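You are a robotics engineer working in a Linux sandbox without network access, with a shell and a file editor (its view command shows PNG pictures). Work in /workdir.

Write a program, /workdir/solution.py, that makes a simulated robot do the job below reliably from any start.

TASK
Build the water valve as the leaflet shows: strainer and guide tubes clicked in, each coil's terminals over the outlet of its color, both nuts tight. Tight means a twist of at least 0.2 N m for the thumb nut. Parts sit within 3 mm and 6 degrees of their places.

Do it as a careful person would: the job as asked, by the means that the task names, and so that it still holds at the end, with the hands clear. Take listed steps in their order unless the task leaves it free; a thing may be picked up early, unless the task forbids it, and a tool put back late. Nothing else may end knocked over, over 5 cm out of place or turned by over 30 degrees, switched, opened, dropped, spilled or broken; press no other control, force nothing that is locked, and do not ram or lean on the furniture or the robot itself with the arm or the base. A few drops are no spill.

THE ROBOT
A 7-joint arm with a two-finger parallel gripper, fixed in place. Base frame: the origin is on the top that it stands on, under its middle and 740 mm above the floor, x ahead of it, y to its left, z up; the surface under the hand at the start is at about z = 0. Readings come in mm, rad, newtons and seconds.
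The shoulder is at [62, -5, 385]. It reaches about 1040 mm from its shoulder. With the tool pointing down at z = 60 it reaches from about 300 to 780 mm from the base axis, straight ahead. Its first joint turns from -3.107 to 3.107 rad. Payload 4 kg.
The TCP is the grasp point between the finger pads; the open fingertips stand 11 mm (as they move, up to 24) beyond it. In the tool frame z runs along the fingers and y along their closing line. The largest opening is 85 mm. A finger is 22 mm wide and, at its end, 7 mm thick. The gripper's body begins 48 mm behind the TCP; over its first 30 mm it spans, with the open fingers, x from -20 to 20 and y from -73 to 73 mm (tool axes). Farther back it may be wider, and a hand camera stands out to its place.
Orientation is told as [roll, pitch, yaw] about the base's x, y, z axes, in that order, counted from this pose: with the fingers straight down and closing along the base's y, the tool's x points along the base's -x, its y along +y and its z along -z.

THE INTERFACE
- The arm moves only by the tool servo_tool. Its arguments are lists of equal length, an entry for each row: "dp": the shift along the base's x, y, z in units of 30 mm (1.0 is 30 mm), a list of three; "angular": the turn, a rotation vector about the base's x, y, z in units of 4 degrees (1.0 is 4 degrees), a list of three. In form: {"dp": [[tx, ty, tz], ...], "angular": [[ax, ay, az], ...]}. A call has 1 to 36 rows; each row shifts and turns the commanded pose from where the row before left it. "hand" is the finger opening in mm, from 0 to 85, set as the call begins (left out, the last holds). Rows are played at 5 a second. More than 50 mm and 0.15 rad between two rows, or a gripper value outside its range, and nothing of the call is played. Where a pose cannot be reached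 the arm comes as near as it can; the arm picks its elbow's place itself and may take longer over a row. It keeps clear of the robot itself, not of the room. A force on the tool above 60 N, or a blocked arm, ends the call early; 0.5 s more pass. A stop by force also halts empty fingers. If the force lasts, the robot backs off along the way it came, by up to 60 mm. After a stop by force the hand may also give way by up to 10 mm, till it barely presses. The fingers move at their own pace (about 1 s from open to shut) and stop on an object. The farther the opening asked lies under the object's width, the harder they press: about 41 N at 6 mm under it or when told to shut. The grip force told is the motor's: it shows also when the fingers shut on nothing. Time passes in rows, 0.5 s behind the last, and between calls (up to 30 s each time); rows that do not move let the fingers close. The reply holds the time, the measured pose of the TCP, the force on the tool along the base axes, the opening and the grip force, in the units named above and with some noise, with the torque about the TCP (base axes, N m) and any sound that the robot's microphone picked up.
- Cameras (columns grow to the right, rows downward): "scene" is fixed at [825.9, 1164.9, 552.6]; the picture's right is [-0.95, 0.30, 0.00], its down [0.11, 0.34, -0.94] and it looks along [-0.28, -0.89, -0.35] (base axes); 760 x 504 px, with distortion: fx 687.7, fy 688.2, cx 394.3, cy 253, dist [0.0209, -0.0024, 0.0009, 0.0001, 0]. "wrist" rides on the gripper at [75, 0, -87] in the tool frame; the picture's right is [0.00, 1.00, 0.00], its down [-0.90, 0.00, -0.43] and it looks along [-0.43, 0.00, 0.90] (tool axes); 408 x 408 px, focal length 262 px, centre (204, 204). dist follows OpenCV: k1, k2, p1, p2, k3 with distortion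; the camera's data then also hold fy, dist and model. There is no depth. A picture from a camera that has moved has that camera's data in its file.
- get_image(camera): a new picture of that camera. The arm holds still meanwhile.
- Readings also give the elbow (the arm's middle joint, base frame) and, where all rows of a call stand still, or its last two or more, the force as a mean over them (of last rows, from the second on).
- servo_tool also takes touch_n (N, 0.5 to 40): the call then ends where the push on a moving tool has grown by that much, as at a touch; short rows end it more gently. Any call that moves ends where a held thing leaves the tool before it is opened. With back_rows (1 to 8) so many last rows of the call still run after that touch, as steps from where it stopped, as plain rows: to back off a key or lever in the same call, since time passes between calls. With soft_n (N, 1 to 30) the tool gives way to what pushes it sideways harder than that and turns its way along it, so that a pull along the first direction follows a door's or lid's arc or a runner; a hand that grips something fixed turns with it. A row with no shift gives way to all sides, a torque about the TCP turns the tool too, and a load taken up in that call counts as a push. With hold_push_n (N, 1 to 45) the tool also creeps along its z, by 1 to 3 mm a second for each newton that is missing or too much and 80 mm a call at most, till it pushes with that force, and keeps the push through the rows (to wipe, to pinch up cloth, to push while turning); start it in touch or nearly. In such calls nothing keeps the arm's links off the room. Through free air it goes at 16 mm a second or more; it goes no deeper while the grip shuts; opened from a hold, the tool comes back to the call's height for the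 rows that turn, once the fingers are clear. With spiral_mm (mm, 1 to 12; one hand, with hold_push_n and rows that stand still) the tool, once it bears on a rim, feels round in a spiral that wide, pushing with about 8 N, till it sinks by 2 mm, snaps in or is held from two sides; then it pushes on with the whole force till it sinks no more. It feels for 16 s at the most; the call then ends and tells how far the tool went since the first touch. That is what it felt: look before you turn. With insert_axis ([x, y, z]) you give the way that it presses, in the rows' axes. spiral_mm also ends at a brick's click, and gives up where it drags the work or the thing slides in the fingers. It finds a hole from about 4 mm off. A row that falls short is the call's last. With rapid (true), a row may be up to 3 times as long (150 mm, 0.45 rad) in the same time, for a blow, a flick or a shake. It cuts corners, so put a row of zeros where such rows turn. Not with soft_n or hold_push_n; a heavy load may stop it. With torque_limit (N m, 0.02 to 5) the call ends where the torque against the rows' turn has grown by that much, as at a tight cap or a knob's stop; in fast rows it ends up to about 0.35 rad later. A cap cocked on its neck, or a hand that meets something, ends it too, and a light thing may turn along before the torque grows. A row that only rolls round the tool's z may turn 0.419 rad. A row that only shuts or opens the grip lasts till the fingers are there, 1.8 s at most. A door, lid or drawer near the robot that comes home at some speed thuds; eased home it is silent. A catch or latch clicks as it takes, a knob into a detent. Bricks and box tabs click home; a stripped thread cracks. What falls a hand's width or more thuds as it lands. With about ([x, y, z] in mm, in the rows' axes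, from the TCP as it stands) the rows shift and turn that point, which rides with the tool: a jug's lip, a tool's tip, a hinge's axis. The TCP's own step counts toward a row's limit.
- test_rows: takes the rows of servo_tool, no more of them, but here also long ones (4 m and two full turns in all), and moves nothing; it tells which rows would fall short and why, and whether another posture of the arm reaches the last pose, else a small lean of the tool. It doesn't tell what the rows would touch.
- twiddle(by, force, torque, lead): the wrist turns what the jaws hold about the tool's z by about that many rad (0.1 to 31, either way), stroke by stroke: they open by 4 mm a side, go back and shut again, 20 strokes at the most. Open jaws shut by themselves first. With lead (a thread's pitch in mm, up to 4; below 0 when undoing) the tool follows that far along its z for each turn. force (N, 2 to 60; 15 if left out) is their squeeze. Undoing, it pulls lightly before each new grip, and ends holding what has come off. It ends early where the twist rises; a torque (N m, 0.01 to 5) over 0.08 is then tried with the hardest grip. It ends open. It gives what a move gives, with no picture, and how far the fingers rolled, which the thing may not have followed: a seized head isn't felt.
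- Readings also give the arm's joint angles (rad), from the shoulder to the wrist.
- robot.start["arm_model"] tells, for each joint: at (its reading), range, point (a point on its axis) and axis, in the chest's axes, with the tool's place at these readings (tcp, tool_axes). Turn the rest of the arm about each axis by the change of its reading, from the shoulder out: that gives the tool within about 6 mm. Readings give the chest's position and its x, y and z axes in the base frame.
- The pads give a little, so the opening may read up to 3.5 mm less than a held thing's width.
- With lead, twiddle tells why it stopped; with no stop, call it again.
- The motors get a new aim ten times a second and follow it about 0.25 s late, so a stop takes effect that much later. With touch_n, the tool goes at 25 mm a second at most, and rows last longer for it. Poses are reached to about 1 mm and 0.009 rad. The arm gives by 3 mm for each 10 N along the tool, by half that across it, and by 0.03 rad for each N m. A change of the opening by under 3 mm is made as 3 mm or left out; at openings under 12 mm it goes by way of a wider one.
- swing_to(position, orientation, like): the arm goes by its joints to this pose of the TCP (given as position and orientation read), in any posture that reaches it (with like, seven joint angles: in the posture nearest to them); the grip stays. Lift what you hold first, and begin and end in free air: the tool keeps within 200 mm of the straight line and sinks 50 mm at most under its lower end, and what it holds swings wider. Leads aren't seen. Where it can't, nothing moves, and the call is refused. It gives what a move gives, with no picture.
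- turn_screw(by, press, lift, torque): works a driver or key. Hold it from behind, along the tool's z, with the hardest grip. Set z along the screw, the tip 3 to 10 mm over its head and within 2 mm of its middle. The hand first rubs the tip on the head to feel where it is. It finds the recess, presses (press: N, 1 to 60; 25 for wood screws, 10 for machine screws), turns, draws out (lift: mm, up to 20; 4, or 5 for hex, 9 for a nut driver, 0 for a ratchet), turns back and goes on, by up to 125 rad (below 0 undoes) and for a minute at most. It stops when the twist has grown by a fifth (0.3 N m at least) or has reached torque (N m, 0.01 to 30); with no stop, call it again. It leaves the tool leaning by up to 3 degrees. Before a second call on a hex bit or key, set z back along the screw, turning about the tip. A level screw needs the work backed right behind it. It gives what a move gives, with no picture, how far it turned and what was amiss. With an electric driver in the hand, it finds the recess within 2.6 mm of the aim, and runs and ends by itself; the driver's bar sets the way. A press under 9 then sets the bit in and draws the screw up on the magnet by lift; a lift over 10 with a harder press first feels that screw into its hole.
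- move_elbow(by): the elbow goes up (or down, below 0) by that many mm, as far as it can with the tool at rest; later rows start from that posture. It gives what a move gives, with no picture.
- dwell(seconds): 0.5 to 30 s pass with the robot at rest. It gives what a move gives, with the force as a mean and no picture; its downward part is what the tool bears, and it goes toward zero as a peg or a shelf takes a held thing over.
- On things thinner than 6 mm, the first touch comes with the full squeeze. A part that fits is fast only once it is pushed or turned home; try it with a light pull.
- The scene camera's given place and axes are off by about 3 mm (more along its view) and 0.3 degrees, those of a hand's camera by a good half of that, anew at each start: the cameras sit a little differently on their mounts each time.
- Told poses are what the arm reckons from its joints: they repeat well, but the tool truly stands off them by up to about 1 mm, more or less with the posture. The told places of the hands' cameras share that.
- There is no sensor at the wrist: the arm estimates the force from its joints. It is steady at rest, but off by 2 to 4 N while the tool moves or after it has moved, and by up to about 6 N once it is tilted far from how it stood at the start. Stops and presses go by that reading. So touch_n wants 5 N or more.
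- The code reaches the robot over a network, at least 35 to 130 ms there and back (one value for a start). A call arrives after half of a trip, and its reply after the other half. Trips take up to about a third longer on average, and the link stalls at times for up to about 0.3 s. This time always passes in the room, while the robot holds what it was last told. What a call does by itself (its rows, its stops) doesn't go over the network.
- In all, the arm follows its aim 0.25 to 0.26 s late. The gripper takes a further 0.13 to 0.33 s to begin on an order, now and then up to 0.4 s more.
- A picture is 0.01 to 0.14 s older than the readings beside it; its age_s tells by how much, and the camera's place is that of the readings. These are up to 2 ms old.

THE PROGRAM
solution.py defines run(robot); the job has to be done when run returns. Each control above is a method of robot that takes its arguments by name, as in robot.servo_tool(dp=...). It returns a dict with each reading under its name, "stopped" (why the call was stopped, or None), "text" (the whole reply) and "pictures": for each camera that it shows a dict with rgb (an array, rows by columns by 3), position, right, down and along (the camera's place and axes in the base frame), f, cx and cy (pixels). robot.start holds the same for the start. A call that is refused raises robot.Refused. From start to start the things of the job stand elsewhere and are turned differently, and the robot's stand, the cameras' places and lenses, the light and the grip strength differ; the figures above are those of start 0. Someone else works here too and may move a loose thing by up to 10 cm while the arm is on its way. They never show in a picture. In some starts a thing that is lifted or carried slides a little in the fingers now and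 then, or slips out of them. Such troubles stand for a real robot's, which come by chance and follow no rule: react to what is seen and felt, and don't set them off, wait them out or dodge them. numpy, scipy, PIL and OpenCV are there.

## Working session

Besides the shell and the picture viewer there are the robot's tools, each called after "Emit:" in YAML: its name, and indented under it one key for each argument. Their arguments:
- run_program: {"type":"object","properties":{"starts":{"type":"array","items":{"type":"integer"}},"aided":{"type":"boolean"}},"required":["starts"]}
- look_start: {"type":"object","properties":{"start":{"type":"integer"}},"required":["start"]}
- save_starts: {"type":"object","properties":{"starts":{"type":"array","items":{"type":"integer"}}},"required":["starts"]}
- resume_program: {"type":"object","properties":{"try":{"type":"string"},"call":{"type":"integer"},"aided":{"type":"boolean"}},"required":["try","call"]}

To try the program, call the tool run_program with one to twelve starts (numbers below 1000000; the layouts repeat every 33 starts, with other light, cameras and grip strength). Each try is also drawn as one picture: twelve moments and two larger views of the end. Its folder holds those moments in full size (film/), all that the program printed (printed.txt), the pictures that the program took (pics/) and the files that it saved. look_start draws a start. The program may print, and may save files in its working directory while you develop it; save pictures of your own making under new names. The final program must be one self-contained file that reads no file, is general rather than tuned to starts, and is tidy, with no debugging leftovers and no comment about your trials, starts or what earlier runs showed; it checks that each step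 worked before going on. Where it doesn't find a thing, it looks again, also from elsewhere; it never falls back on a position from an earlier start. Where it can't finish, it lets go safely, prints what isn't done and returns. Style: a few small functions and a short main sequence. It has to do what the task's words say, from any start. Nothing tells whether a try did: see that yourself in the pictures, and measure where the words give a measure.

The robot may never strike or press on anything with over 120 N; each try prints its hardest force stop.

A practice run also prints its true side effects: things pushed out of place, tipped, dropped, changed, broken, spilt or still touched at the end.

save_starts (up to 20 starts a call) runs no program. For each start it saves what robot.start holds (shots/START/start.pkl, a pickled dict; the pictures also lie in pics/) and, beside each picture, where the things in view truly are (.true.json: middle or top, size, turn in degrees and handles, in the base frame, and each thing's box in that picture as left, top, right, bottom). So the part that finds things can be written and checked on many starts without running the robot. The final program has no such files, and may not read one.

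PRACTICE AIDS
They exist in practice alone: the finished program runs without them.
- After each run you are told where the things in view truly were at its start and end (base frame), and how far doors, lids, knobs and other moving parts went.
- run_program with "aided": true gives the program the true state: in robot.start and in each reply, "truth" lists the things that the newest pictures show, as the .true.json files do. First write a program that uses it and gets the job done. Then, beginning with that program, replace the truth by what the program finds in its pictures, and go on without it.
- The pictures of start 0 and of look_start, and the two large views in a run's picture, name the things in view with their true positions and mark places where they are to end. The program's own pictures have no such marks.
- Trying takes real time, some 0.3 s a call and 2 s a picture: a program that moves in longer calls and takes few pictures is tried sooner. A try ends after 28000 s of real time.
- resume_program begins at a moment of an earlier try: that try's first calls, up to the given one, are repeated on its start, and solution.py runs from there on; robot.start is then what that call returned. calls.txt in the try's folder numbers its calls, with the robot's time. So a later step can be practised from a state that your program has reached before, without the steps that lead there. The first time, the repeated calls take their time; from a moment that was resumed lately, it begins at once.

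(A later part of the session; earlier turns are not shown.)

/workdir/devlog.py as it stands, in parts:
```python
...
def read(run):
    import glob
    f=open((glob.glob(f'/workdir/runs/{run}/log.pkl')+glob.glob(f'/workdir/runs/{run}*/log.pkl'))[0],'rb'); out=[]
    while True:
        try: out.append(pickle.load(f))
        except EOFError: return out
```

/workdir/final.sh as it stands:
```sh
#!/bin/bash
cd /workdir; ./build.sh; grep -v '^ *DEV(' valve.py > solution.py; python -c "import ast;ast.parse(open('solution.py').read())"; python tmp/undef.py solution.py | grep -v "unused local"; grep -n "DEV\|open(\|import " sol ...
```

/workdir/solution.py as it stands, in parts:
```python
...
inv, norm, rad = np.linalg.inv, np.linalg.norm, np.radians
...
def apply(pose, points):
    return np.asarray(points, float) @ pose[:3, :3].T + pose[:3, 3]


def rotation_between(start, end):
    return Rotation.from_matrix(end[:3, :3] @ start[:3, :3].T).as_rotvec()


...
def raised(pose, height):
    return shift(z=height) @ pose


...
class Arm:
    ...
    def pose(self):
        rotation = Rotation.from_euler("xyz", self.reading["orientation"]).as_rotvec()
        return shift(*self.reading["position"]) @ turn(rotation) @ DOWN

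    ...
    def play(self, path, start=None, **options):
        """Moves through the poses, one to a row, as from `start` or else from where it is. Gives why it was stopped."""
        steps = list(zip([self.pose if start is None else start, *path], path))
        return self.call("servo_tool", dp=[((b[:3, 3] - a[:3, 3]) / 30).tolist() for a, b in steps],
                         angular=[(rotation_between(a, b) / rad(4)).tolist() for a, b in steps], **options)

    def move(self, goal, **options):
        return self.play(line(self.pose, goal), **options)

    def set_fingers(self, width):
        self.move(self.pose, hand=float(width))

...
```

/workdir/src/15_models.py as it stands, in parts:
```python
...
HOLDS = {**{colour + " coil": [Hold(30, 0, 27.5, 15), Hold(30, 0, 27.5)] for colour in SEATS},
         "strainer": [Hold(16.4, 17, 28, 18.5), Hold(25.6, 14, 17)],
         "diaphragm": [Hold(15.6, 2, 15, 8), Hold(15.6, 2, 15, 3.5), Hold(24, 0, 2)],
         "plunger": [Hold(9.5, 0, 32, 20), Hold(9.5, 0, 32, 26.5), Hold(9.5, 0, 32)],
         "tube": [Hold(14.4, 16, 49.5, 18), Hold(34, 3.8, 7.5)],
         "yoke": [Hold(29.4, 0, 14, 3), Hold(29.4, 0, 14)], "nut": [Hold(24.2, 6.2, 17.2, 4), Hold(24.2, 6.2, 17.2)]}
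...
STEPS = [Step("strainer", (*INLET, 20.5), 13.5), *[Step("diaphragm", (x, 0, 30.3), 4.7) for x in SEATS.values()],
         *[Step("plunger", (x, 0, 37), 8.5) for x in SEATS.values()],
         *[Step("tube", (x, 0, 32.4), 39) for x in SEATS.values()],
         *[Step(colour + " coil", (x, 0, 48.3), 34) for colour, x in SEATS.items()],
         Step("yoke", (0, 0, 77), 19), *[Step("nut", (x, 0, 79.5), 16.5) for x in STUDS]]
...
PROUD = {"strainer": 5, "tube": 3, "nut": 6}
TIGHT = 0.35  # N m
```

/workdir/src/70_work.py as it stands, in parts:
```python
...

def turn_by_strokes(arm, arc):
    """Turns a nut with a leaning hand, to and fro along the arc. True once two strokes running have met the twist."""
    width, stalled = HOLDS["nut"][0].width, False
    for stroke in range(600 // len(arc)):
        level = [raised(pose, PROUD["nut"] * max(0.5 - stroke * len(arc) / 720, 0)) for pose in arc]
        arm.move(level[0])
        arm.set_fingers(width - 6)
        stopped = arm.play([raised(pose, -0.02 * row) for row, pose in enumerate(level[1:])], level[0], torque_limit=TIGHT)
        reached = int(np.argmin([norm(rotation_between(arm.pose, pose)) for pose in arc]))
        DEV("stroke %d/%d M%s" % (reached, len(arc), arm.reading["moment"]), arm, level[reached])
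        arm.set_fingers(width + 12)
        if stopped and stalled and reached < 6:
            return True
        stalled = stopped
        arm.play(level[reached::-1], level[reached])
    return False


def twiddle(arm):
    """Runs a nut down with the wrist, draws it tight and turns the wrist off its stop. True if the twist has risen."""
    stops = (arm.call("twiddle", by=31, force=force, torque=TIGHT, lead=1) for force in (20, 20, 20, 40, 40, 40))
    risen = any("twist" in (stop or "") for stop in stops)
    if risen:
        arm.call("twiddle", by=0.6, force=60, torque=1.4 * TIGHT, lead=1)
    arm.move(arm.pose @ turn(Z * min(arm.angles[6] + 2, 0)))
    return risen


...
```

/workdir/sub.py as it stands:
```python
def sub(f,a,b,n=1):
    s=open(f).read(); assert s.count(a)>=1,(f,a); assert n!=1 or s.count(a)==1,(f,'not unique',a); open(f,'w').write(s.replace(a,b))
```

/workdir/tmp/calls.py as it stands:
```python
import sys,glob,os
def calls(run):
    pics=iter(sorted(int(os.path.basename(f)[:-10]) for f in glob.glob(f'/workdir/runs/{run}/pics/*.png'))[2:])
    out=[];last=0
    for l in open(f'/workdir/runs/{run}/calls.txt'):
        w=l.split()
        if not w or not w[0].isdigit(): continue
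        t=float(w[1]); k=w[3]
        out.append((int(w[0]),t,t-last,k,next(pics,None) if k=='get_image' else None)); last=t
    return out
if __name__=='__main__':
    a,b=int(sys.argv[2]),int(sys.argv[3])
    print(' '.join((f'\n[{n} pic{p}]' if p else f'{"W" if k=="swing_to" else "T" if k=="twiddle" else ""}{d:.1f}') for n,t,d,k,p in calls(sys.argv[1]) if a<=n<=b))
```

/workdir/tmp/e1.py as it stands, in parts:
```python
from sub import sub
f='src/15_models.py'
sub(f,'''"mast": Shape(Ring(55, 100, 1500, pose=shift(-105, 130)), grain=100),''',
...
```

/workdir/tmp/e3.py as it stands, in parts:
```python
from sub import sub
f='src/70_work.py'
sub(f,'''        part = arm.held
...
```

Emit:
run_program:
  starts: [1072,1073,1074,1075,1076,1077,1078,1079,1080,1081,1082,1083]

```text
start 1072: the program ran to its end; ended at 1043 s after 368 calls; force stops 0; side effects: none; picture: runs/042_start1072/film.png
truly, at the start (base frame, mm): diaphragm middle [700.0, 96.0, 8.0], turned 71.0 degrees; valve plunger middle [618.0, 251.0, 22.0], turned -39.0 degrees; blue coil middle [288.0, -145.0, 14.0], turned -86.0 degrees; diaphragm middle [369.0, 282.0, 8.0], turned 32.0 degrees; valve plunger middle [564.0, 140.0, 17.0], turned 40.0 degrees; green coil middle [219.0, -180.0, 14.0], turned -78.0 degrees; diaphragm middle [409.0, 188.0, 8.0], turned 123.0 degrees; valve plunger middle [302.0, 121.0, 17.0], turned -48.0 degrees; brown coil middle [449.0, -101.0, 14.0], turned -29.0 degrees; coil yoke middle [270.0, -367.0, 7.0], turned -116.0 degrees; guide tube middle [268.0, 197.0, 12.0], turned -104.0 degrees; guide tube middle [587.0, 56.0, 12.0], turned 35.0 degrees; guide tube middle [532.0, 283.0, 12.0], turned -77.0 degrees; thumb nut middle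 [494.0, -12.0, 9.0], turned -176.0 degrees; thumb nut middle [320.0, -208.0, 9.0], turned -33.0 degrees; inlet strainer middle [512.0, 103.0, 14.0], turned -64.0 degrees
truly, at the end (base frame, mm): blue coil middle [416.0, 74.0, 62.0], turned -135.0 degrees; green coil middle [383.0, 42.0, 62.0], turned -135.0 degrees; brown coil middle [350.0, 9.0, 62.0], turned -135.0 degrees; coil yoke middle [386.0, 40.0, 83.0], turned 44.0 degrees; guide tube middle [353.0, 7.0, 58.0], turned 105.0 degrees; guide tube middle [418.0, 72.0, 58.0], turned -1.0 degrees; guide tube middle [385.0, 39.0, 58.0], turned -45.0 degrees; thumb nut middle [445.0, 98.0, 88.0], turned 169.0 degrees; thumb nut middle [326.0, -20.0, 88.0], turned 20.0 degrees; inlet strainer middle [422.0, 2.0, 37.0], turned -72.0 degrees; leaflet middle [586.0, -161.0, 133.0], turned -135.0 degrees
the yoke slipped out of the fingers
the valve is built

start 1073: the program ran to its end; ended at 1149 s after 408 calls; force stops 0; side effects: none; picture: runs/042_start1073/film.png
truly, at the start (base frame, mm): diaphragm middle [469.0, -179.0, 8.0], turned -100.0 degrees; valve plunger middle [471.0, -134.0, 17.0], turned -2.0 degrees; blue coil middle [156.0, -407.0, 14.0], turned 76.0 degrees; diaphragm middle [498.0, -253.0, 8.0], turned -68.0 degrees; valve plunger middle [207.0, -329.0, 20.0], turned -105.0 degrees; green coil middle [-53.0, -411.0, 14.0], turned -91.0 degrees; diaphragm middle [265.0, -206.0, 8.0], turned -2.0 degrees; valve plunger middle [547.0, -160.0, 17.0], turned 55.0 degrees; brown coil middle [26.0, -324.0, 14.0], turned -175.0 degrees; coil yoke middle [7.0, -234.0, 7.0], turned -12.0 degrees; guide tube middle [353.0, -355.0, 14.0], turned -154.0 degrees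; guide tube middle [674.0, -441.0, 12.0], turned 104.0 degrees; guide tube middle [424.0, -397.0, 12.0], turned -111.0 degrees; thumb nut middle [282.0, -399.0, 9.0], turned -98.0 degrees; thumb nut middle [231.0, -418.0, 9.0], turned 71.0 degrees; inlet strainer middle [634.0, -348.0, 12.0], turned 106.0 degrees
truly, at the end (base frame, mm): blue coil middle [295.0, -292.0, 62.0], turned 179.0 degrees; green coil middle [250.0, -292.0, 62.0], turned -180.0 degrees; brown coil middle [204.0, -292.0, 62.0], turned -178.0 degrees; coil yoke middle [251.0, -294.0, 83.0], turned 0.0 degrees; guide tube middle [250.0, -295.0, 58.0], turned 55.0 degrees; guide tube middle [204.0, -295.0, 58.0], turned 74.0 degrees; guide tube middle [296.0, -295.0, 58.0], turned -135.0 degrees; thumb nut middle [334.0, -295.0, 88.0], turned -93.0 degrees; thumb nut middle [166.0, -295.0, 88.0], turned 50.0 degrees; inlet strainer middle [250.0, -347.0, 37.0], turned 143.0 degrees; leaflet middle [287.0, -561.0, 133.0], turned -177.0 degrees; plunger holder middle [520.0, -335.0, 8.0], turned 180.0 degrees
the valve is built

start 1074: the program ran to its end; ended at 1384 s after 532 calls; force stops 0; side effects: none; picture: runs/042_start1074/film.png
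truly, at the start (base frame, mm): diaphragm middle [830.0, 200.0, 8.0], turned -111.0 degrees; valve plunger middle [629.0, 375.0, 17.0], turned 44.0 degrees; blue coil middle [201.0, -108.0, 14.0], turned -94.0 degrees; diaphragm middle [450.0, 285.0, 8.0], turned 140.0 degrees; valve plunger middle [656.0, 192.0, 17.0], turned -57.0 degrees; green coil middle [554.0, -45.0, 14.0], turned -155.0 degrees; diaphragm middle [755.0, 156.0, 8.0], turned -9.0 degrees; valve plunger middle [530.0, 278.0, 17.0], turned 94.0 degrees; brown coil middle [515.0, -244.0, 14.0], turned -125.0 degrees; coil yoke middle [387.0, -115.0, 7.0], turned -162.0 degrees; guide tube middle [635.0, 472.0, 12.0], turned -24.0 degrees; guide tube middle [434.0, 215.0, 12.0], turned 23.0 degrees; guide tube middle [702.0, 336.0, 12.0], turned 116.0 degrees; thumb nut middle [331.0, -277.0, 9.0], turned 173.0 degrees; thumb nut middle [464.0, 0.0, 9.0], turned -18.0 degrees; inlet strainer middle [701.0, 134.0, 14.0], turned -126.0 degrees
truly, at the end (base frame, mm): blue coil middle [557.0, 145.0, 62.0], turned -137.0 degrees; green coil middle [524.0, 113.0, 62.0], turned -138.0 degrees; brown coil middle [492.0, 80.0, 62.0], turned -135.0 degrees; coil yoke middle [526.0, 110.0, 83.0], turned -135.0 degrees; guide tube middle [494.0, 77.0, 58.0], turned -24.0 degrees; guide tube middle [559.0, 142.0, 58.0], turned -2.0 degrees; guide tube middle [527.0, 110.0, 58.0], turned 102.0 degrees; thumb nut middle [467.0, 50.0, 88.0], turned -103.0 degrees; thumb nut middle [586.0, 169.0, 88.0], turned -9.0 degrees; inlet strainer middle [564.0, 73.0, 37.0], turned -127.0 degrees; leaflet middle [734.0, -74.0, 133.0], turned -133.0 degrees; plunger holder middle [746.0, 273.0, 8.0], turned -135.0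 degrees
the diaphragm slipped out of the fingers
the diaphragm slipped out of the fingers
the tube slipped out of the fingers
the green coil slipped out of the fingers
the green coil is not where it was seen
the green coil slipped out of the fingers
the yoke slipped out of the fingers
the valve is built

start 1075: the program ran to its end; ended at 1088 s after 399 calls; force stops 0; side effects: none; picture: runs/042_start1075/film.png
truly, at the start (base frame, mm): diaphragm middle [468.0, 196.0, 8.0], turned 56.0 degrees; valve plunger middle [376.0, -189.0, 17.0], turned -175.0 degrees; blue coil middle [874.0, -227.0, 14.0], turned 108.0 degrees; diaphragm middle [370.0, 293.0, 8.0], turned 47.0 degrees; valve plunger middle [353.0, -31.0, 5.0], turned 41.0 degrees; green coil middle [765.0, -421.0, 14.0], turned 68.0 degrees; diaphragm middle [575.0, -21.0, 8.0], turned 100.0 degrees; valve plunger middle [386.0, -76.0, 17.0], turned 135.0 degrees; brown coil middle [670.0, -87.0, 14.0], turned 168.0 degrees; coil yoke middle [729.0, -301.0, 7.0], turned 70.0 degrees; guide tube middle [409.0, -137.0, 12.0], turned -77.0 degrees; guide tube middle [425.0, 15.0, 12.0], turned -139.0 degrees; guide tube middle [450.0, 86.0, 12.0], turned -86.0 degrees; thumb nut middle [623.0, -52.0, 9.0], turned -92.0 degrees; thumb nut middle [656.0, -201.0, 9.0], turned 98.0 degrees; inlet strainer middle [361.0, 167.0, 14.0], turned 140.0 degrees
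truly, at the end (base frame, mm): blue coil middle [492.0, -79.0, 62.0], turned -45.0 degrees; green coil middle [525.0, -112.0, 62.0], turned -44.0 degrees; brown coil middle [557.0, -144.0, 62.0], turned -45.0 degrees; coil yoke middle [527.0, -109.0, 83.0], turned 135.0 degrees; guide tube middle [494.0, -77.0, 58.0], turned -88.0 degrees; guide tube middle [559.0, -142.0, 58.0], turned 135.0 degrees; guide tube middle [527.0, -110.0, 58.0], turned 100.0 degrees; thumb nut middle [467.0, -50.0, 88.0], turned -115.0 degrees; thumb nut middle [586.0, -169.0, 88.0], turned 79.0 degrees; inlet strainer middle [564.0, -73.0, 37.0], turned 82.0 degrees; leaflet middle [720.0, 91.0, 133.0], turned -46.0 degrees; plunger holder middle [262.0, 45.0, 8.0], turned -48.0 degrees
the fingers did not close on the diaphragm
the valve is built

start 1076: the program ran to its end; ended at 1151 s after 441 calls; force stops 0; side effects: none; picture: runs/042_start1076/film.png
truly, at the start (base frame, mm): diaphragm middle [763.0, 229.0, 8.0], turned -143.0 degrees; valve plunger middle [421.0, 97.0, 17.0], turned 12.0 degrees; blue coil middle [349.0, -403.0, 14.0], turned -167.0 degrees; diaphragm middle [306.0, 68.0, 8.0], turned -96.0 degrees; valve plunger middle [747.0, 19.0, 17.0], turned 20.0 degrees; green coil middle [374.0, -223.0, 14.0], turned 87.0 degrees; diaphragm middle [352.0, 104.0, 8.0], turned -88.0 degrees; valve plunger middle [526.0, -84.0, 17.0], turned -30.0 degrees; brown coil middle [558.0, -32.0, 14.0], turned -164.0 degrees; coil yoke middle [230.0, -270.0, 7.0], turned -139.0 degrees; guide tube middle [601.0, 228.0, 12.0], turned 16.0 degrees; guide tube middle [797.0, 120.0, 12.0], turned -175.0 degrees; guide tube middle [442.0, 291.0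, 12.0], turned -178.0 degrees; thumb nut middle [461.0, -165.0, 9.0], turned -36.0 degrees; thumb nut middle [489.0, -129.0, 9.0], turned -52.0 degrees; inlet strainer middle [446.0, -25.0, 17.0], turned 4.0 degrees
truly, at the end (base frame, mm): blue coil middle [416.0, 3.0, 62.0], turned -134.0 degrees; green coil middle [382.0, -29.0, 62.0], turned -137.0 degrees; brown coil middle [350.0, -62.0, 62.0], turned -136.0 degrees; coil yoke middle [386.0, -31.0, 83.0], turned -135.0 degrees; guide tube middle [385.0, -32.0, 58.0], turned 74.0 degrees; guide tube middle [353.0, -64.0, 58.0], turned 119.0 degrees; guide tube middle [418.0, 1.0, 58.0], turned -69.0 degrees; thumb nut middle [326.0, -91.0, 88.0], turned -57.0 degrees; thumb nut middle [445.0, 28.0, 88.0], turned -49.0 degrees; inlet strainer middle [422.0, -68.0, 37.0], turned -11.0 degrees; leaflet middle [586.0, -232.0, 133.0], turned -135.0 degrees; plunger holder middle [605.0, 131.0, 8.0], turned -135.0 degrees
the tube slipped out of the fingers
the nut slipped out of the fingers
the valve is built

start 1077: the program ran to its end; ended at 1192 s after 439 calls; force stops 0; side effects: none; picture: runs/042_start1077/film.png
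truly, at the start (base frame, mm): diaphragm middle [374.0, 78.0, 8.0], turned 144.0 degrees; valve plunger middle [588.0, 37.0, 17.0], turned -29.0 degrees; blue coil middle [319.0, -461.0, 14.0], turned 138.0 degrees; diaphragm middle [539.0, 222.0, 8.0], turned -112.0 degrees; valve plunger middle [188.0, 58.0, 17.0], turned -91.0 degrees; green coil middle [151.0, -363.0, 14.0], turned 112.0 degrees; diaphragm middle [580.0, 257.0, 8.0], turned -37.0 degrees; valve plunger middle [550.0, -45.0, 17.0], turned 110.0 degrees; brown coil middle [374.0, -198.0, 14.0], turned -57.0 degrees; coil yoke middle [86.0, -328.0, 7.0], turned -144.0 degrees; guide tube middle [206.0, 13.0, 12.0], turned -133.0 degrees; guide tube middle [369.0, 212.0, 12.0], turned -124.0 degrees; guide tube middle [488.0, -82.0, 12.0], turned 107.0 degrees; thumb nut middle [271.0, -348.0, 9.0], turned -16.0 degrees; thumb nut middle [244.0, -246.0, 9.0], turned -27.0 degrees; inlet strainer middle [432.0, 44.0, 12.0], turned 86.0 degrees
truly, at the end (base frame, mm): blue coil middle [345.0, -67.0, 62.0], turned -133.0 degrees; green coil middle [312.0, -100.0, 62.0], turned -134.0 degrees; brown coil middle [280.0, -132.0, 62.0], turned -135.0 degrees; coil yoke middle [315.0, -103.0, 84.0], turned -135.0 degrees; guide tube middle [347.0, -70.0, 58.0], turned -145.0 degrees; guide tube middle [282.0, -135.0, 58.0], turned 119.0 degrees; guide tube middle [315.0, -102.0, 58.0], turned 44.0 degrees; thumb nut middle [255.0, -162.0, 88.0], turned -29.0 degrees; thumb nut middle [374.0, -43.0, 88.0], turned 61.0 degrees; inlet strainer middle [351.0, -139.0, 37.0], turned 167.0 degrees; leaflet middle [519.0, -296.0, 133.0], turned -136.0 degrees; plunger holder middle [542.0, 78.0, 8.0],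 turned -137.0 degrees
the fingers did not close on the strainer
the diaphragm slipped out of the fingers
the valve is built

start 1078: the program ran to its end; ended at 1296 s after 493 calls; force stops 0; side effects: none; picture: runs/042_start1078/film.png
truly, at the start (base frame, mm): diaphragm middle [820.0, 246.0, 8.0], turned -112.0 degrees; valve plunger middle [477.0, 451.0, 17.0], turned -162.0 degrees; blue coil middle [187.0, -63.0, 14.0], turned 86.0 degrees; diaphragm middle [751.0, 178.0, 8.0], turned -35.0 degrees; valve plunger middle [763.0, 110.0, 17.0], turned -20.0 degrees; green coil middle [366.0, -93.0, 14.0], turned -91.0 degrees; diaphragm middle [610.0, 429.0, 8.0], turned -172.0 degrees; valve plunger middle [828.0, 173.0, 17.0], turned 101.0 degrees; brown coil middle [495.0, -61.0, 14.0], turned 173.0 degrees; coil yoke middle [346.0, -19.0, 7.0], turned -131.0 degrees; guide tube middle [680.0, 81.0, 12.0], turned 132.0 degrees; guide tube middle [624.0, 32.0, 12.0], turned -151.0 degrees; guide tube middle [652.0, 307.0, 12.0], turned 23.0 degrees; thumb nut middle [469.0, -155.0, 9.0], turned -75.0 degrees; thumb nut middle [272.0, -199.0, 9.0], turned -63.0 degrees; inlet strainer middle [451.0, 184.0, 14.0], turned 74.0 degrees
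truly, at the end (base frame, mm): blue coil middle [557.0, 144.0, 62.0], turned -135.0 degrees; green coil middle [524.0, 112.0, 62.0], turned -136.0 degrees; brown coil middle [492.0, 79.0, 62.0], turned -135.0 degrees; coil yoke middle [527.0, 110.0, 83.0], turned -135.0 degrees; guide tube middle [494.0, 77.0, 58.0], turned 9.0 degrees; guide tube middle [559.0, 142.0, 58.0], turned 119.0 degrees; guide tube middle [527.0, 110.0, 58.0], turned 92.0 degrees; thumb nut middle [586.0, 169.0, 88.0], turned -55.0 degrees; thumb nut middle [467.0, 50.0, 88.0], turned 21.0 degrees; inlet strainer middle [564.0, 73.0, 37.0], turned 75.0 degrees; leaflet middle [736.0, -90.0, 133.0], turned -136.0 degrees; plunger holder middle [746.0, 272.0, 8.0], turned -135.0 degrees
the diaphragm slipped out of the fingers
the diaphragm slipped out of the fingers
the tube slipped out of the fingers
the valve is built

start 1079: the program ran to its end; ended at 1011 s after 359 calls; force stops 0; side effects: none; picture: runs/042_start1079/film.png
truly, at the start (base frame, mm): diaphragm middle [546.0, -242.0, 8.0], turned 46.0 degrees; valve plunger middle [504.0, -256.0, 17.0], turned -95.0 degrees; blue coil middle [-87.0, -329.0, 14.0], turned 174.0 degrees; diaphragm middle [447.0, -129.0, 8.0], turned 129.0 degrees; valve plunger middle [604.0, -268.0, 17.0], turned 70.0 degrees; green coil middle [-12.0, -554.0, 14.0], turned 121.0 degrees; diaphragm middle [337.0, -438.0, 8.0], turned -152.0 degrees; valve plunger middle [326.0, -115.0, 17.0], turned 133.0 degrees; brown coil middle [88.0, -413.0, 14.0], turned 54.0 degrees; coil yoke middle [58.0, -235.0, 7.0], turned 21.0 degrees; guide tube middle [170.0, -423.0, 12.0], turned -122.0 degrees; guide tube middle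 [280.0, -232.0, 14.0], turned -10.0 degrees; guide tube middle [540.0, -175.0, 12.0], turned 124.0 degrees; thumb nut middle [394.0, -438.0, 9.0], turned -106.0 degrees; thumb nut middle [-108.0, -405.0, 9.0], turned -94.0 degrees; inlet strainer middle [386.0, -216.0, 14.0], turned 69.0 degrees
truly, at the end (base frame, mm): blue coil middle [296.0, -292.0, 62.0], turned 179.0 degrees; green coil middle [250.0, -291.0, 62.0], turned -179.0 degrees; brown coil middle [204.0, -292.0, 62.0], turned 180.0 degrees; coil yoke middle [251.0, -295.0, 83.0], turned 0.0 degrees; guide tube middle [250.0, -295.0, 58.0], turned -15.0 degrees; guide tube middle [296.0, -295.0, 58.0], turned -44.0 degrees; guide tube middle [204.0, -295.0, 58.0], turned 31.0 degrees; thumb nut middle [334.0, -295.0, 88.0], turned -114.0 degrees; thumb nut middle [166.0, -295.0, 88.0], turned -25.0 degrees; inlet strainer middle [250.0, -347.0, 37.0], turned 76.0 degrees; leaflet middle [301.0, -574.0, 133.0], turned 179.0 degrees; plunger holder middle [520.0, -335.0, 8.0], turned -180.0 degrees
the diaphragm is not where it was seen
the diaphragm is not where it was seen
the hand did not get where it was sent (it fell short)
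the valve is built

start 1080: the program ran to its end; ended at 1048 s after 366 calls; force stops 0; side effects: none; picture: runs/042_start1080/film.png
truly, at the start (base frame, mm): diaphragm middle [347.0, -139.0, 8.0], turned 65.0 degrees; valve plunger middle [167.0, -65.0, 17.0], turned 83.0 degrees; blue coil middle [732.0, -142.0, 14.0], turned 2.0 degrees; diaphragm middle [296.0, 277.0, 8.0], turned 15.0 degrees; valve plunger middle [397.0, 199.0, 17.0], turned -86.0 degrees; green coil middle [622.0, -328.0, 14.0], turned 61.0 degrees; diaphragm middle [202.0, 287.0, 8.0], turned -148.0 degrees; valve plunger middle [364.0, -103.0, 17.0], turned 110.0 degrees; brown coil middle [644.0, -79.0, 14.0], turned -125.0 degrees; coil yoke middle [628.0, -203.0, 7.0], turned -38.0 degrees; guide tube middle [153.0, 249.0, 12.0], turned -108.0 degrees; guide tube middle [373.0, 271.0, 12.0], turned -19.0 degrees; guide tube middle [499.0, 79.0, 12.0], turned 162.0 degrees; thumb nut middle [729.0, -217.0, 9.0], turned 148.0 degrees; thumb nut middle [824.0, -161.0, 9.0], turned 60.0 degrees; inlet strainer middle [553.0, -6.0, 14.0], turned 7.0 degrees
truly, at the end (base frame, mm): blue coil middle [421.0, -9.0, 62.0], turned -45.0 degrees; green coil middle [453.0, -41.0, 62.0], turned -45.0 degrees; brown coil middle [487.0, -74.0, 62.0], turned -45.0 degrees; coil yoke middle [457.0, -39.0, 83.0], turned -45.0 degrees; guide tube middle [489.0, -72.0, 58.0], turned 165.0 degrees; guide tube middle [456.0, -39.0, 58.0], turned 1.0 degrees; guide tube middle [424.0, -6.0, 58.0], turned -153.0 degrees; thumb nut middle [397.0, 20.0, 88.0], turned 124.0 degrees; thumb nut middle [515.0, -98.0, 88.0], turned 37.0 degrees; inlet strainer middle [493.0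, -2.0, 37.0], turned 0.0 degrees; leaflet middle [653.0, 166.0, 133.0], turned -43.0 degrees; plunger holder middle [293.0, 180.0, 8.0], turned -45.0 degrees
the valve is built

start 1081: the program ran to its end; ended at 1031 s after 362 calls; force stops 0; side effects: none; picture: runs/042_start1081/film.png
truly, at the start (base frame, mm): diaphragm middle [597.0, 2.0, 8.0], turned -31.0 degrees; valve plunger middle [510.0, 142.0, 17.0], turned -94.0 degrees; blue coil middle [225.0, 4.0, 14.0], turned -84.0 degrees; diaphragm middle [372.0, 291.0, 8.0], turned 44.0 degrees; valve plunger middle [509.0, 188.0, 17.0], turned 45.0 degrees; green coil middle [103.0, -279.0, 14.0], turned -155.0 degrees; diaphragm middle [740.0, 192.0, 8.0], turned 7.0 degrees; valve plunger middle [479.0, -63.0, 17.0], turned 104.0 degrees; brown coil middle [137.0, -350.0, 14.0], turned 89.0 degrees; coil yoke middle [270.0, -452.0, 7.0], turned -162.0 degrees; guide tube middle [732.0, 48.0, 12.0], turned 165.0 degrees; guide tube middle [437.0, 31.0, 14.0], turned -47.0 degrees; guide tube middle [626.0, 68.0, 12.0], turned -82.0 degrees; thumb nut middle [474.0, -159.0, 9.0], turned 105.0 degrees; thumb nut middle [250.0, -161.0, 9.0], turned 153.0 degrees; inlet strainer middle [356.0, 106.0, 14.0], turned -36.0 degrees
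truly, at the end (base frame, mm): blue coil middle [379.0, -32.0, 62.0], turned -132.0 degrees; green coil middle [347.0, -64.0, 62.0], turned -135.0 degrees; brown coil middle [315.0, -97.0, 62.0], turned -134.0 degrees; coil yoke middle [351.0, -67.0, 83.0], turned -135.0 degrees; guide tube middle [318.0, -100.0, 58.0], turned 106.0 degrees; guide tube middle [383.0, -34.0, 58.0], turned -45.0 degrees; guide tube middle [350.0, -67.0, 58.0], turned -58.0 degrees; thumb nut middle [409.0, -8.0, 88.0], turned 76.0 degrees; thumb nut middle [291.0, -126.0, 88.0], turned 117.0 degrees; inlet strainer middle [387.0, -104.0, 37.0], turned -33.0 degrees; leaflet middle [551.0, -268.0, 133.0], turned -135.0 degrees; plunger holder middle [569.0, 96.0, 8.0], turned -135.0 degrees
the valve is built

start 1082: the program ran to its end; ended at 1555 s after 639 calls; force stops 0; side effects: none; picture: runs/042_start1082/film.png
truly, at the start (base frame, mm): diaphragm middle [482.0, 61.0, 8.0], turned 60.0 degrees; valve plunger middle [622.0, 114.0, 17.0], turned 106.0 degrees; blue coil middle [308.0, 247.0, 14.0], turned -35.0 degrees; diaphragm middle [289.0, 351.0, 8.0], turned 44.0 degrees; valve plunger middle [413.0, 67.0, 20.0], turned 128.0 degrees; green coil middle [257.0, -253.0, 14.0], turned -139.0 degrees; diaphragm middle [680.0, 179.0, 8.0], turned -169.0 degrees; valve plunger middle [479.0, 310.0, 17.0], turned -148.0 degrees; brown coil middle [222.0, -41.0, 14.0], turned 124.0 degrees; coil yoke middle [114.0, -267.0, 7.0], turned -59.0 degrees; guide tube middle [684.0, 375.0, 12.0], turned 79.0 degrees; guide tube middle [757.0, 40.0, 12.0], turned 92.0 degrees; guide tube middle [376.0, 215.0, 12.0], turned 67.0 degrees; thumb nut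 middle [310.0, -153.0, 9.0], turned -59.0 degrees; thumb nut middle [211.0, 79.0, 9.0], turned -166.0 degrees; inlet strainer middle [452.0, 172.0, 14.0], turned -13.0 degrees
truly, at the end (base frame, mm): blue coil middle [380.0, 109.0, 62.0], turned -134.0 degrees; green coil middle [347.0, 77.0, 62.0], turned -136.0 degrees; brown coil middle [315.0, 44.0, 62.0], turned -135.0 degrees; coil yoke middle [349.0, 74.0, 84.0], turned 45.0 degrees; guide tube middle [317.0, 42.0, 58.0], turned 75.0 degrees; guide tube middle [350.0, 74.0, 58.0], turned 62.0 degrees; guide tube middle [383.0, 107.0, 58.0], turned 37.0 degrees; thumb nut middle [291.0, 15.0, 89.0], turned -115.0 degrees; thumb nut middle [409.0, 134.0, 88.0], turned 174.0 degrees; leaflet middle [512.0, -159.0, 133.0], turned -135.0 degrees; plunger holder middle [569.0, 237.0, 8.0], turned -135.0 degrees
the green coil slipped out of the fingers
the green coil slipped out of the fingers
the brown coil slipped out of the fingers
the nut is not tight yet
the valve is built

start 1083: the program ran to its end; ended at 1386 s after 545 calls; force stops 0; side effects: none; picture: runs/042_start1083/film.png
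truly, at the start (base frame, mm): diaphragm middle [414.0, 118.0, 8.0], turned -169.0 degrees; valve plunger middle [246.0, 136.0, 17.0], turned -29.0 degrees; blue coil middle [803.0, -171.0, 14.0], turned 163.0 degrees; diaphragm middle [421.0, -165.0, 8.0], turned -122.0 degrees; valve plunger middle [173.0, 101.0, 17.0], turned 140.0 degrees; green coil middle [800.0, -311.0, 14.0], turned 41.0 degrees; diaphragm middle [318.0, 357.0, 8.0], turned -27.0 degrees; valve plunger middle [335.0, 419.0, 17.0], turned 151.0 degrees; brown coil middle [809.0, -46.0, 14.0], turned -57.0 degrees; coil yoke middle [693.0, -177.0, 7.0], turned -36.0 degrees; guide tube middle [208.0, -76.0, 12.0], turned 44.0 degrees; guide tube middle [113.0, 280.0, 12.0], turned -127.0 degrees; guide tube middle [540.0, 66.0, 12.0], turned 136.0 degrees; thumb nut middle [627.0, -383.0, 9.0], turned 130.0 degrees; thumb nut middle [521.0, -170.0, 9.0], turned 4.0 degrees; inlet strainer middle [432.0, 49.0, 17.0], turned 158.0 degrees
truly, at the end (base frame, mm): blue coil middle [421.0, -9.0, 62.0], turned -46.0 degrees; green coil middle [454.0, -42.0, 62.0], turned -44.0 degrees; brown coil middle [486.0, -74.0, 62.0], turned -47.0 degrees; coil yoke middle [457.0, -39.0, 83.0], turned -45.0 degrees; guide tube middle [456.0, -39.0, 58.0], turned 74.0 degrees; guide tube middle [489.0, -71.0, 58.0], turned 85.0 degrees; guide tube middle [424.0, -6.0, 58.0], turned 96.0 degrees; thumb nut middle [515.0, -98.0, 88.0], turned -159.0 degrees; thumb nut middle [397.0, 21.0, 88.0], turned -18.0 degrees; inlet strainer middle [493.0, -2.0, 37.0], turned 157.0 degrees; leaflet middle [605.0, 204.0, 133.0], turned -42.0 degrees; plunger holder middle [293.0, 180.0, 8.0], turned -45.0 degrees
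the diaphragm slipped out of the fingers
the brown coil slipped out of the fingers
the fingers did not close on the brown coil
the fingers did not close on the brown coil
the nut slipped out of the fingers
the valve is built
```

```bash
cd /workdir; export PYTHONPATH=$PYTHONPATH:tmp; ls runs/042_start1082; ls runs/042_start1082/pics | wc -l; python tmp/calls.py 042_start1082 440 640 | cut -c1-1500; tail -3 runs/042_start1082/calls.txt
```

```text
calls.txt
film
film.png
pics
printed.txt
solution.py
210
4.7 W2.7 W2.8 1.2 
[444 pic493] 2.6 2.1 1.9 5.8 
[449 pic498] 1.8 2.1 0.9 1.1 W4.0 1.4 
[456 pic505] 4.4 W1.3 0.7 
[460 pic509] 2.8 2.1 1.8 2.5 W10.1 0.8 
[467 pic517] 1.3 2.0 1.0 0.9 
[472 pic522] 3.6 W4.6 1.3 
[476 pic526] 1.2 2.1 1.9 6.7 
[481 pic531] 1.3 1.5 1.2 1.1 
[486 pic536] W2.3 1.3 
[489 pic540] W6.3 0.8 
[492 pic543] 2.9 W2.6 1.2 
[496 pic547] 1.1 2.1 1.9 4.0 
[501 pic552] 1.1 1.5 1.2 1.1 W2.9 1.3 0.9 T64.5 T72.7 T41.4 T15.3 1.2 1.0 
[515 pic568] W4.5 1.3 
[518 pic572] 1.0 2.0 1.9 3.4 
[523 pic577] 1.3 1.5 1.1 1.1 W10.1 1.3 0.9 0.8 1.9 1.4 1.4 1.3 0.8 1.8 5.2 1.1 5.4 0.7 1.9 2.3 1.1 1.5 0.8 1.9 5.1 1.2 5.3 0.8 1.3 5.9 1.9 5.4 0.7 2.1 8.5 1.0 5.3 0.8 1.8 5.4 1.2 4.1 0.7 1.9 1.8 1.1 1.0 
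[571 pic626] W2.9 0.7 1.0 0.7 1.8 1.6 1.2 1.5 0.8 2.0 6.8 1.5 5.4 0.7 1.9 1.8 1.2 1.6 0.8 1.9 5.2 1.1 5.4 0.8 1.9 7.8 1.1 5.2 0.7 1.9 6.8 1.3 4.6 0.7 2.2 5.7 1.1 4.2 0.7 1.9 5.8 1.4 5.1 0.8 2.0 6.4 1.1 5.4 0.7 1.9 6.0 1.3 5.4 0.7 1.9 3.5 1.2 2.5 0.8 1.8 1.9 1.1 1.0 
[635 pic692] 1.2 1.4
635 1552.7 s get_image
636 1553.9 s servo_tool
637 1555.3 s servo_tool
```

View /workdir/runs/042_start1082/film.png

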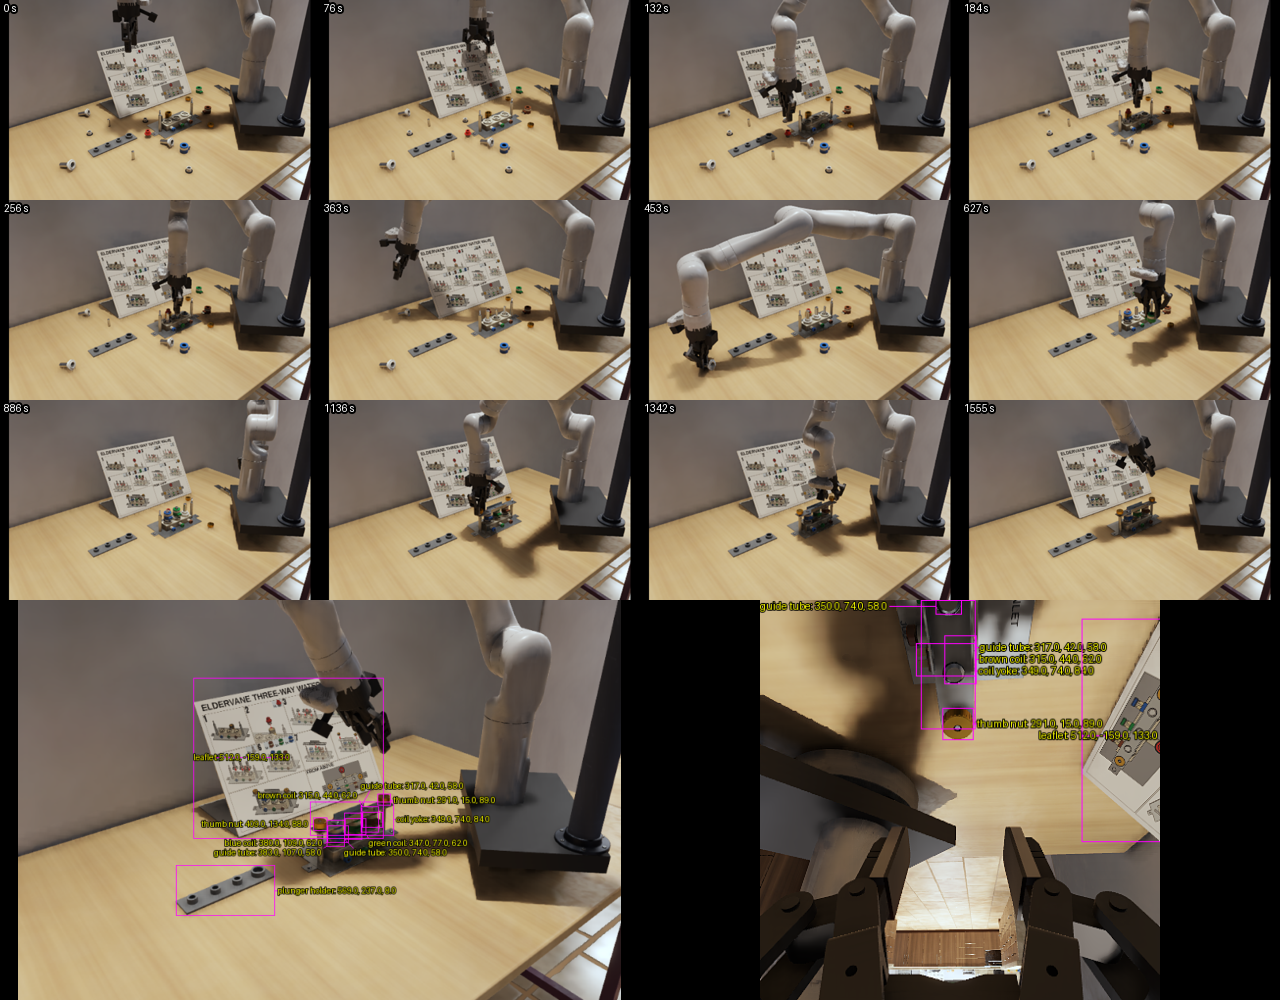

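```bash
cd /workdir && python - <<'E'
from sub import sub
s=open('src/70_work.py').read()
a=s.index('def turn_by_strokes'); b=s.index('def twiddle')
s=s[:a]+'''def turn_by_strokes(arm, arc):
    """Turns a nut with a leaning hand, to and fro along the arc. True once two strokes running have met the twist.

    A leaning arm may feel a twist where there is none, so that only counts after more turns than the thread has.
    """
    width, to_go, stalls = HOLDS["nut"][0].width, PROUD["nut"] + LEAD / 2, 0
    for _ in range(900 // len(arc)):
        level = [raised(pose, max(to_go, 0) / 2) for pose in arc]
        arm.move(level[0])
        arm.set_fingers(width - 6)
        stopped = arm.play([raised(pose, -0.02 * row) for row, pose in enumerate(level[1:])], level[0],
                           torque_limit=3 * TIGHT if to_go > 0 else TIGHT)
        reached = int(np.argmin([norm(rotation_between(arm.pose, pose)) for pose in arc]))
        DEV("stroke %d/%d M%s" % (reached, len(arc), arm.reading["moment"]), arm, level[reached])
        stalls = stalls + 1 if stopped and to_go <= 0 else 0
        to_go -= LEAD * norm(rotation_between(arc[0], arc[reached])) / (2 * np.pi)
        arm.set_fingers(width + 12)
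        if stalls == 2:
            return True
        arm.play(level[reached::-1], level[reached])
    return False


'''+s[b:]
s=s.replace('lead=1)','lead=LEAD)')
open('src/70_work.py','w').write(s)
sub('src/15_models.py','TIGHT = 0.35  # N m\n','TIGHT = 0.35  # N m\nLEAD = 1.0  # how far a nut sinks with each turn\n')
E
./final.sh | tail -2; cp solution.py tmp/cand.py
python - <<'E'
s=open('/workdir/solution.py').read()
s=s.replace('''        stalls = stalls + 1 if stopped''','''        R = arm.reading
        T = [(int(t["yaw"]), int(t["centre"][2])) for t in arm.robot.get_image(camera="wrist").get("truth", []) if "nut" in t["name"] and norm(np.array(t["centre"][:2]) - arm.pose[:2, 3]) < 35]
        LOG.append("%.1f:%d%s M%.2f F%.0f %s" % (to_go, reached, "S" if stopped else "", R["moment"][2], norm(R["ft_force"]), T[0] if T else "?") + (" CRACK" if "crack" in R["text"] else ""))
        stalls = stalls + 1 if stopped''')
s+='''

LOG = []
_su, _run = set_up, run
def set_up(arm):
    bench = _su(arm)
    STEPS[:] = [min((s for s in STEPS if s.kind == "nut"), key=lambda s: norm((apply(bench.valve.pose, s.place) - arm.joints.shoulder)[:2]))]
    return bench
def run(robot):
    _run(robot)
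    open("log.txt", "w").write(" | ".join(LOG))
'''
open('/workdir/solution.py','w').write(s)
E
python -c "import ast;ast.parse(open('/workdir/solution.py').read())"; grep -c LOG solution.py
```

```text
 1887 12011 95346 solution.py
0
3
```

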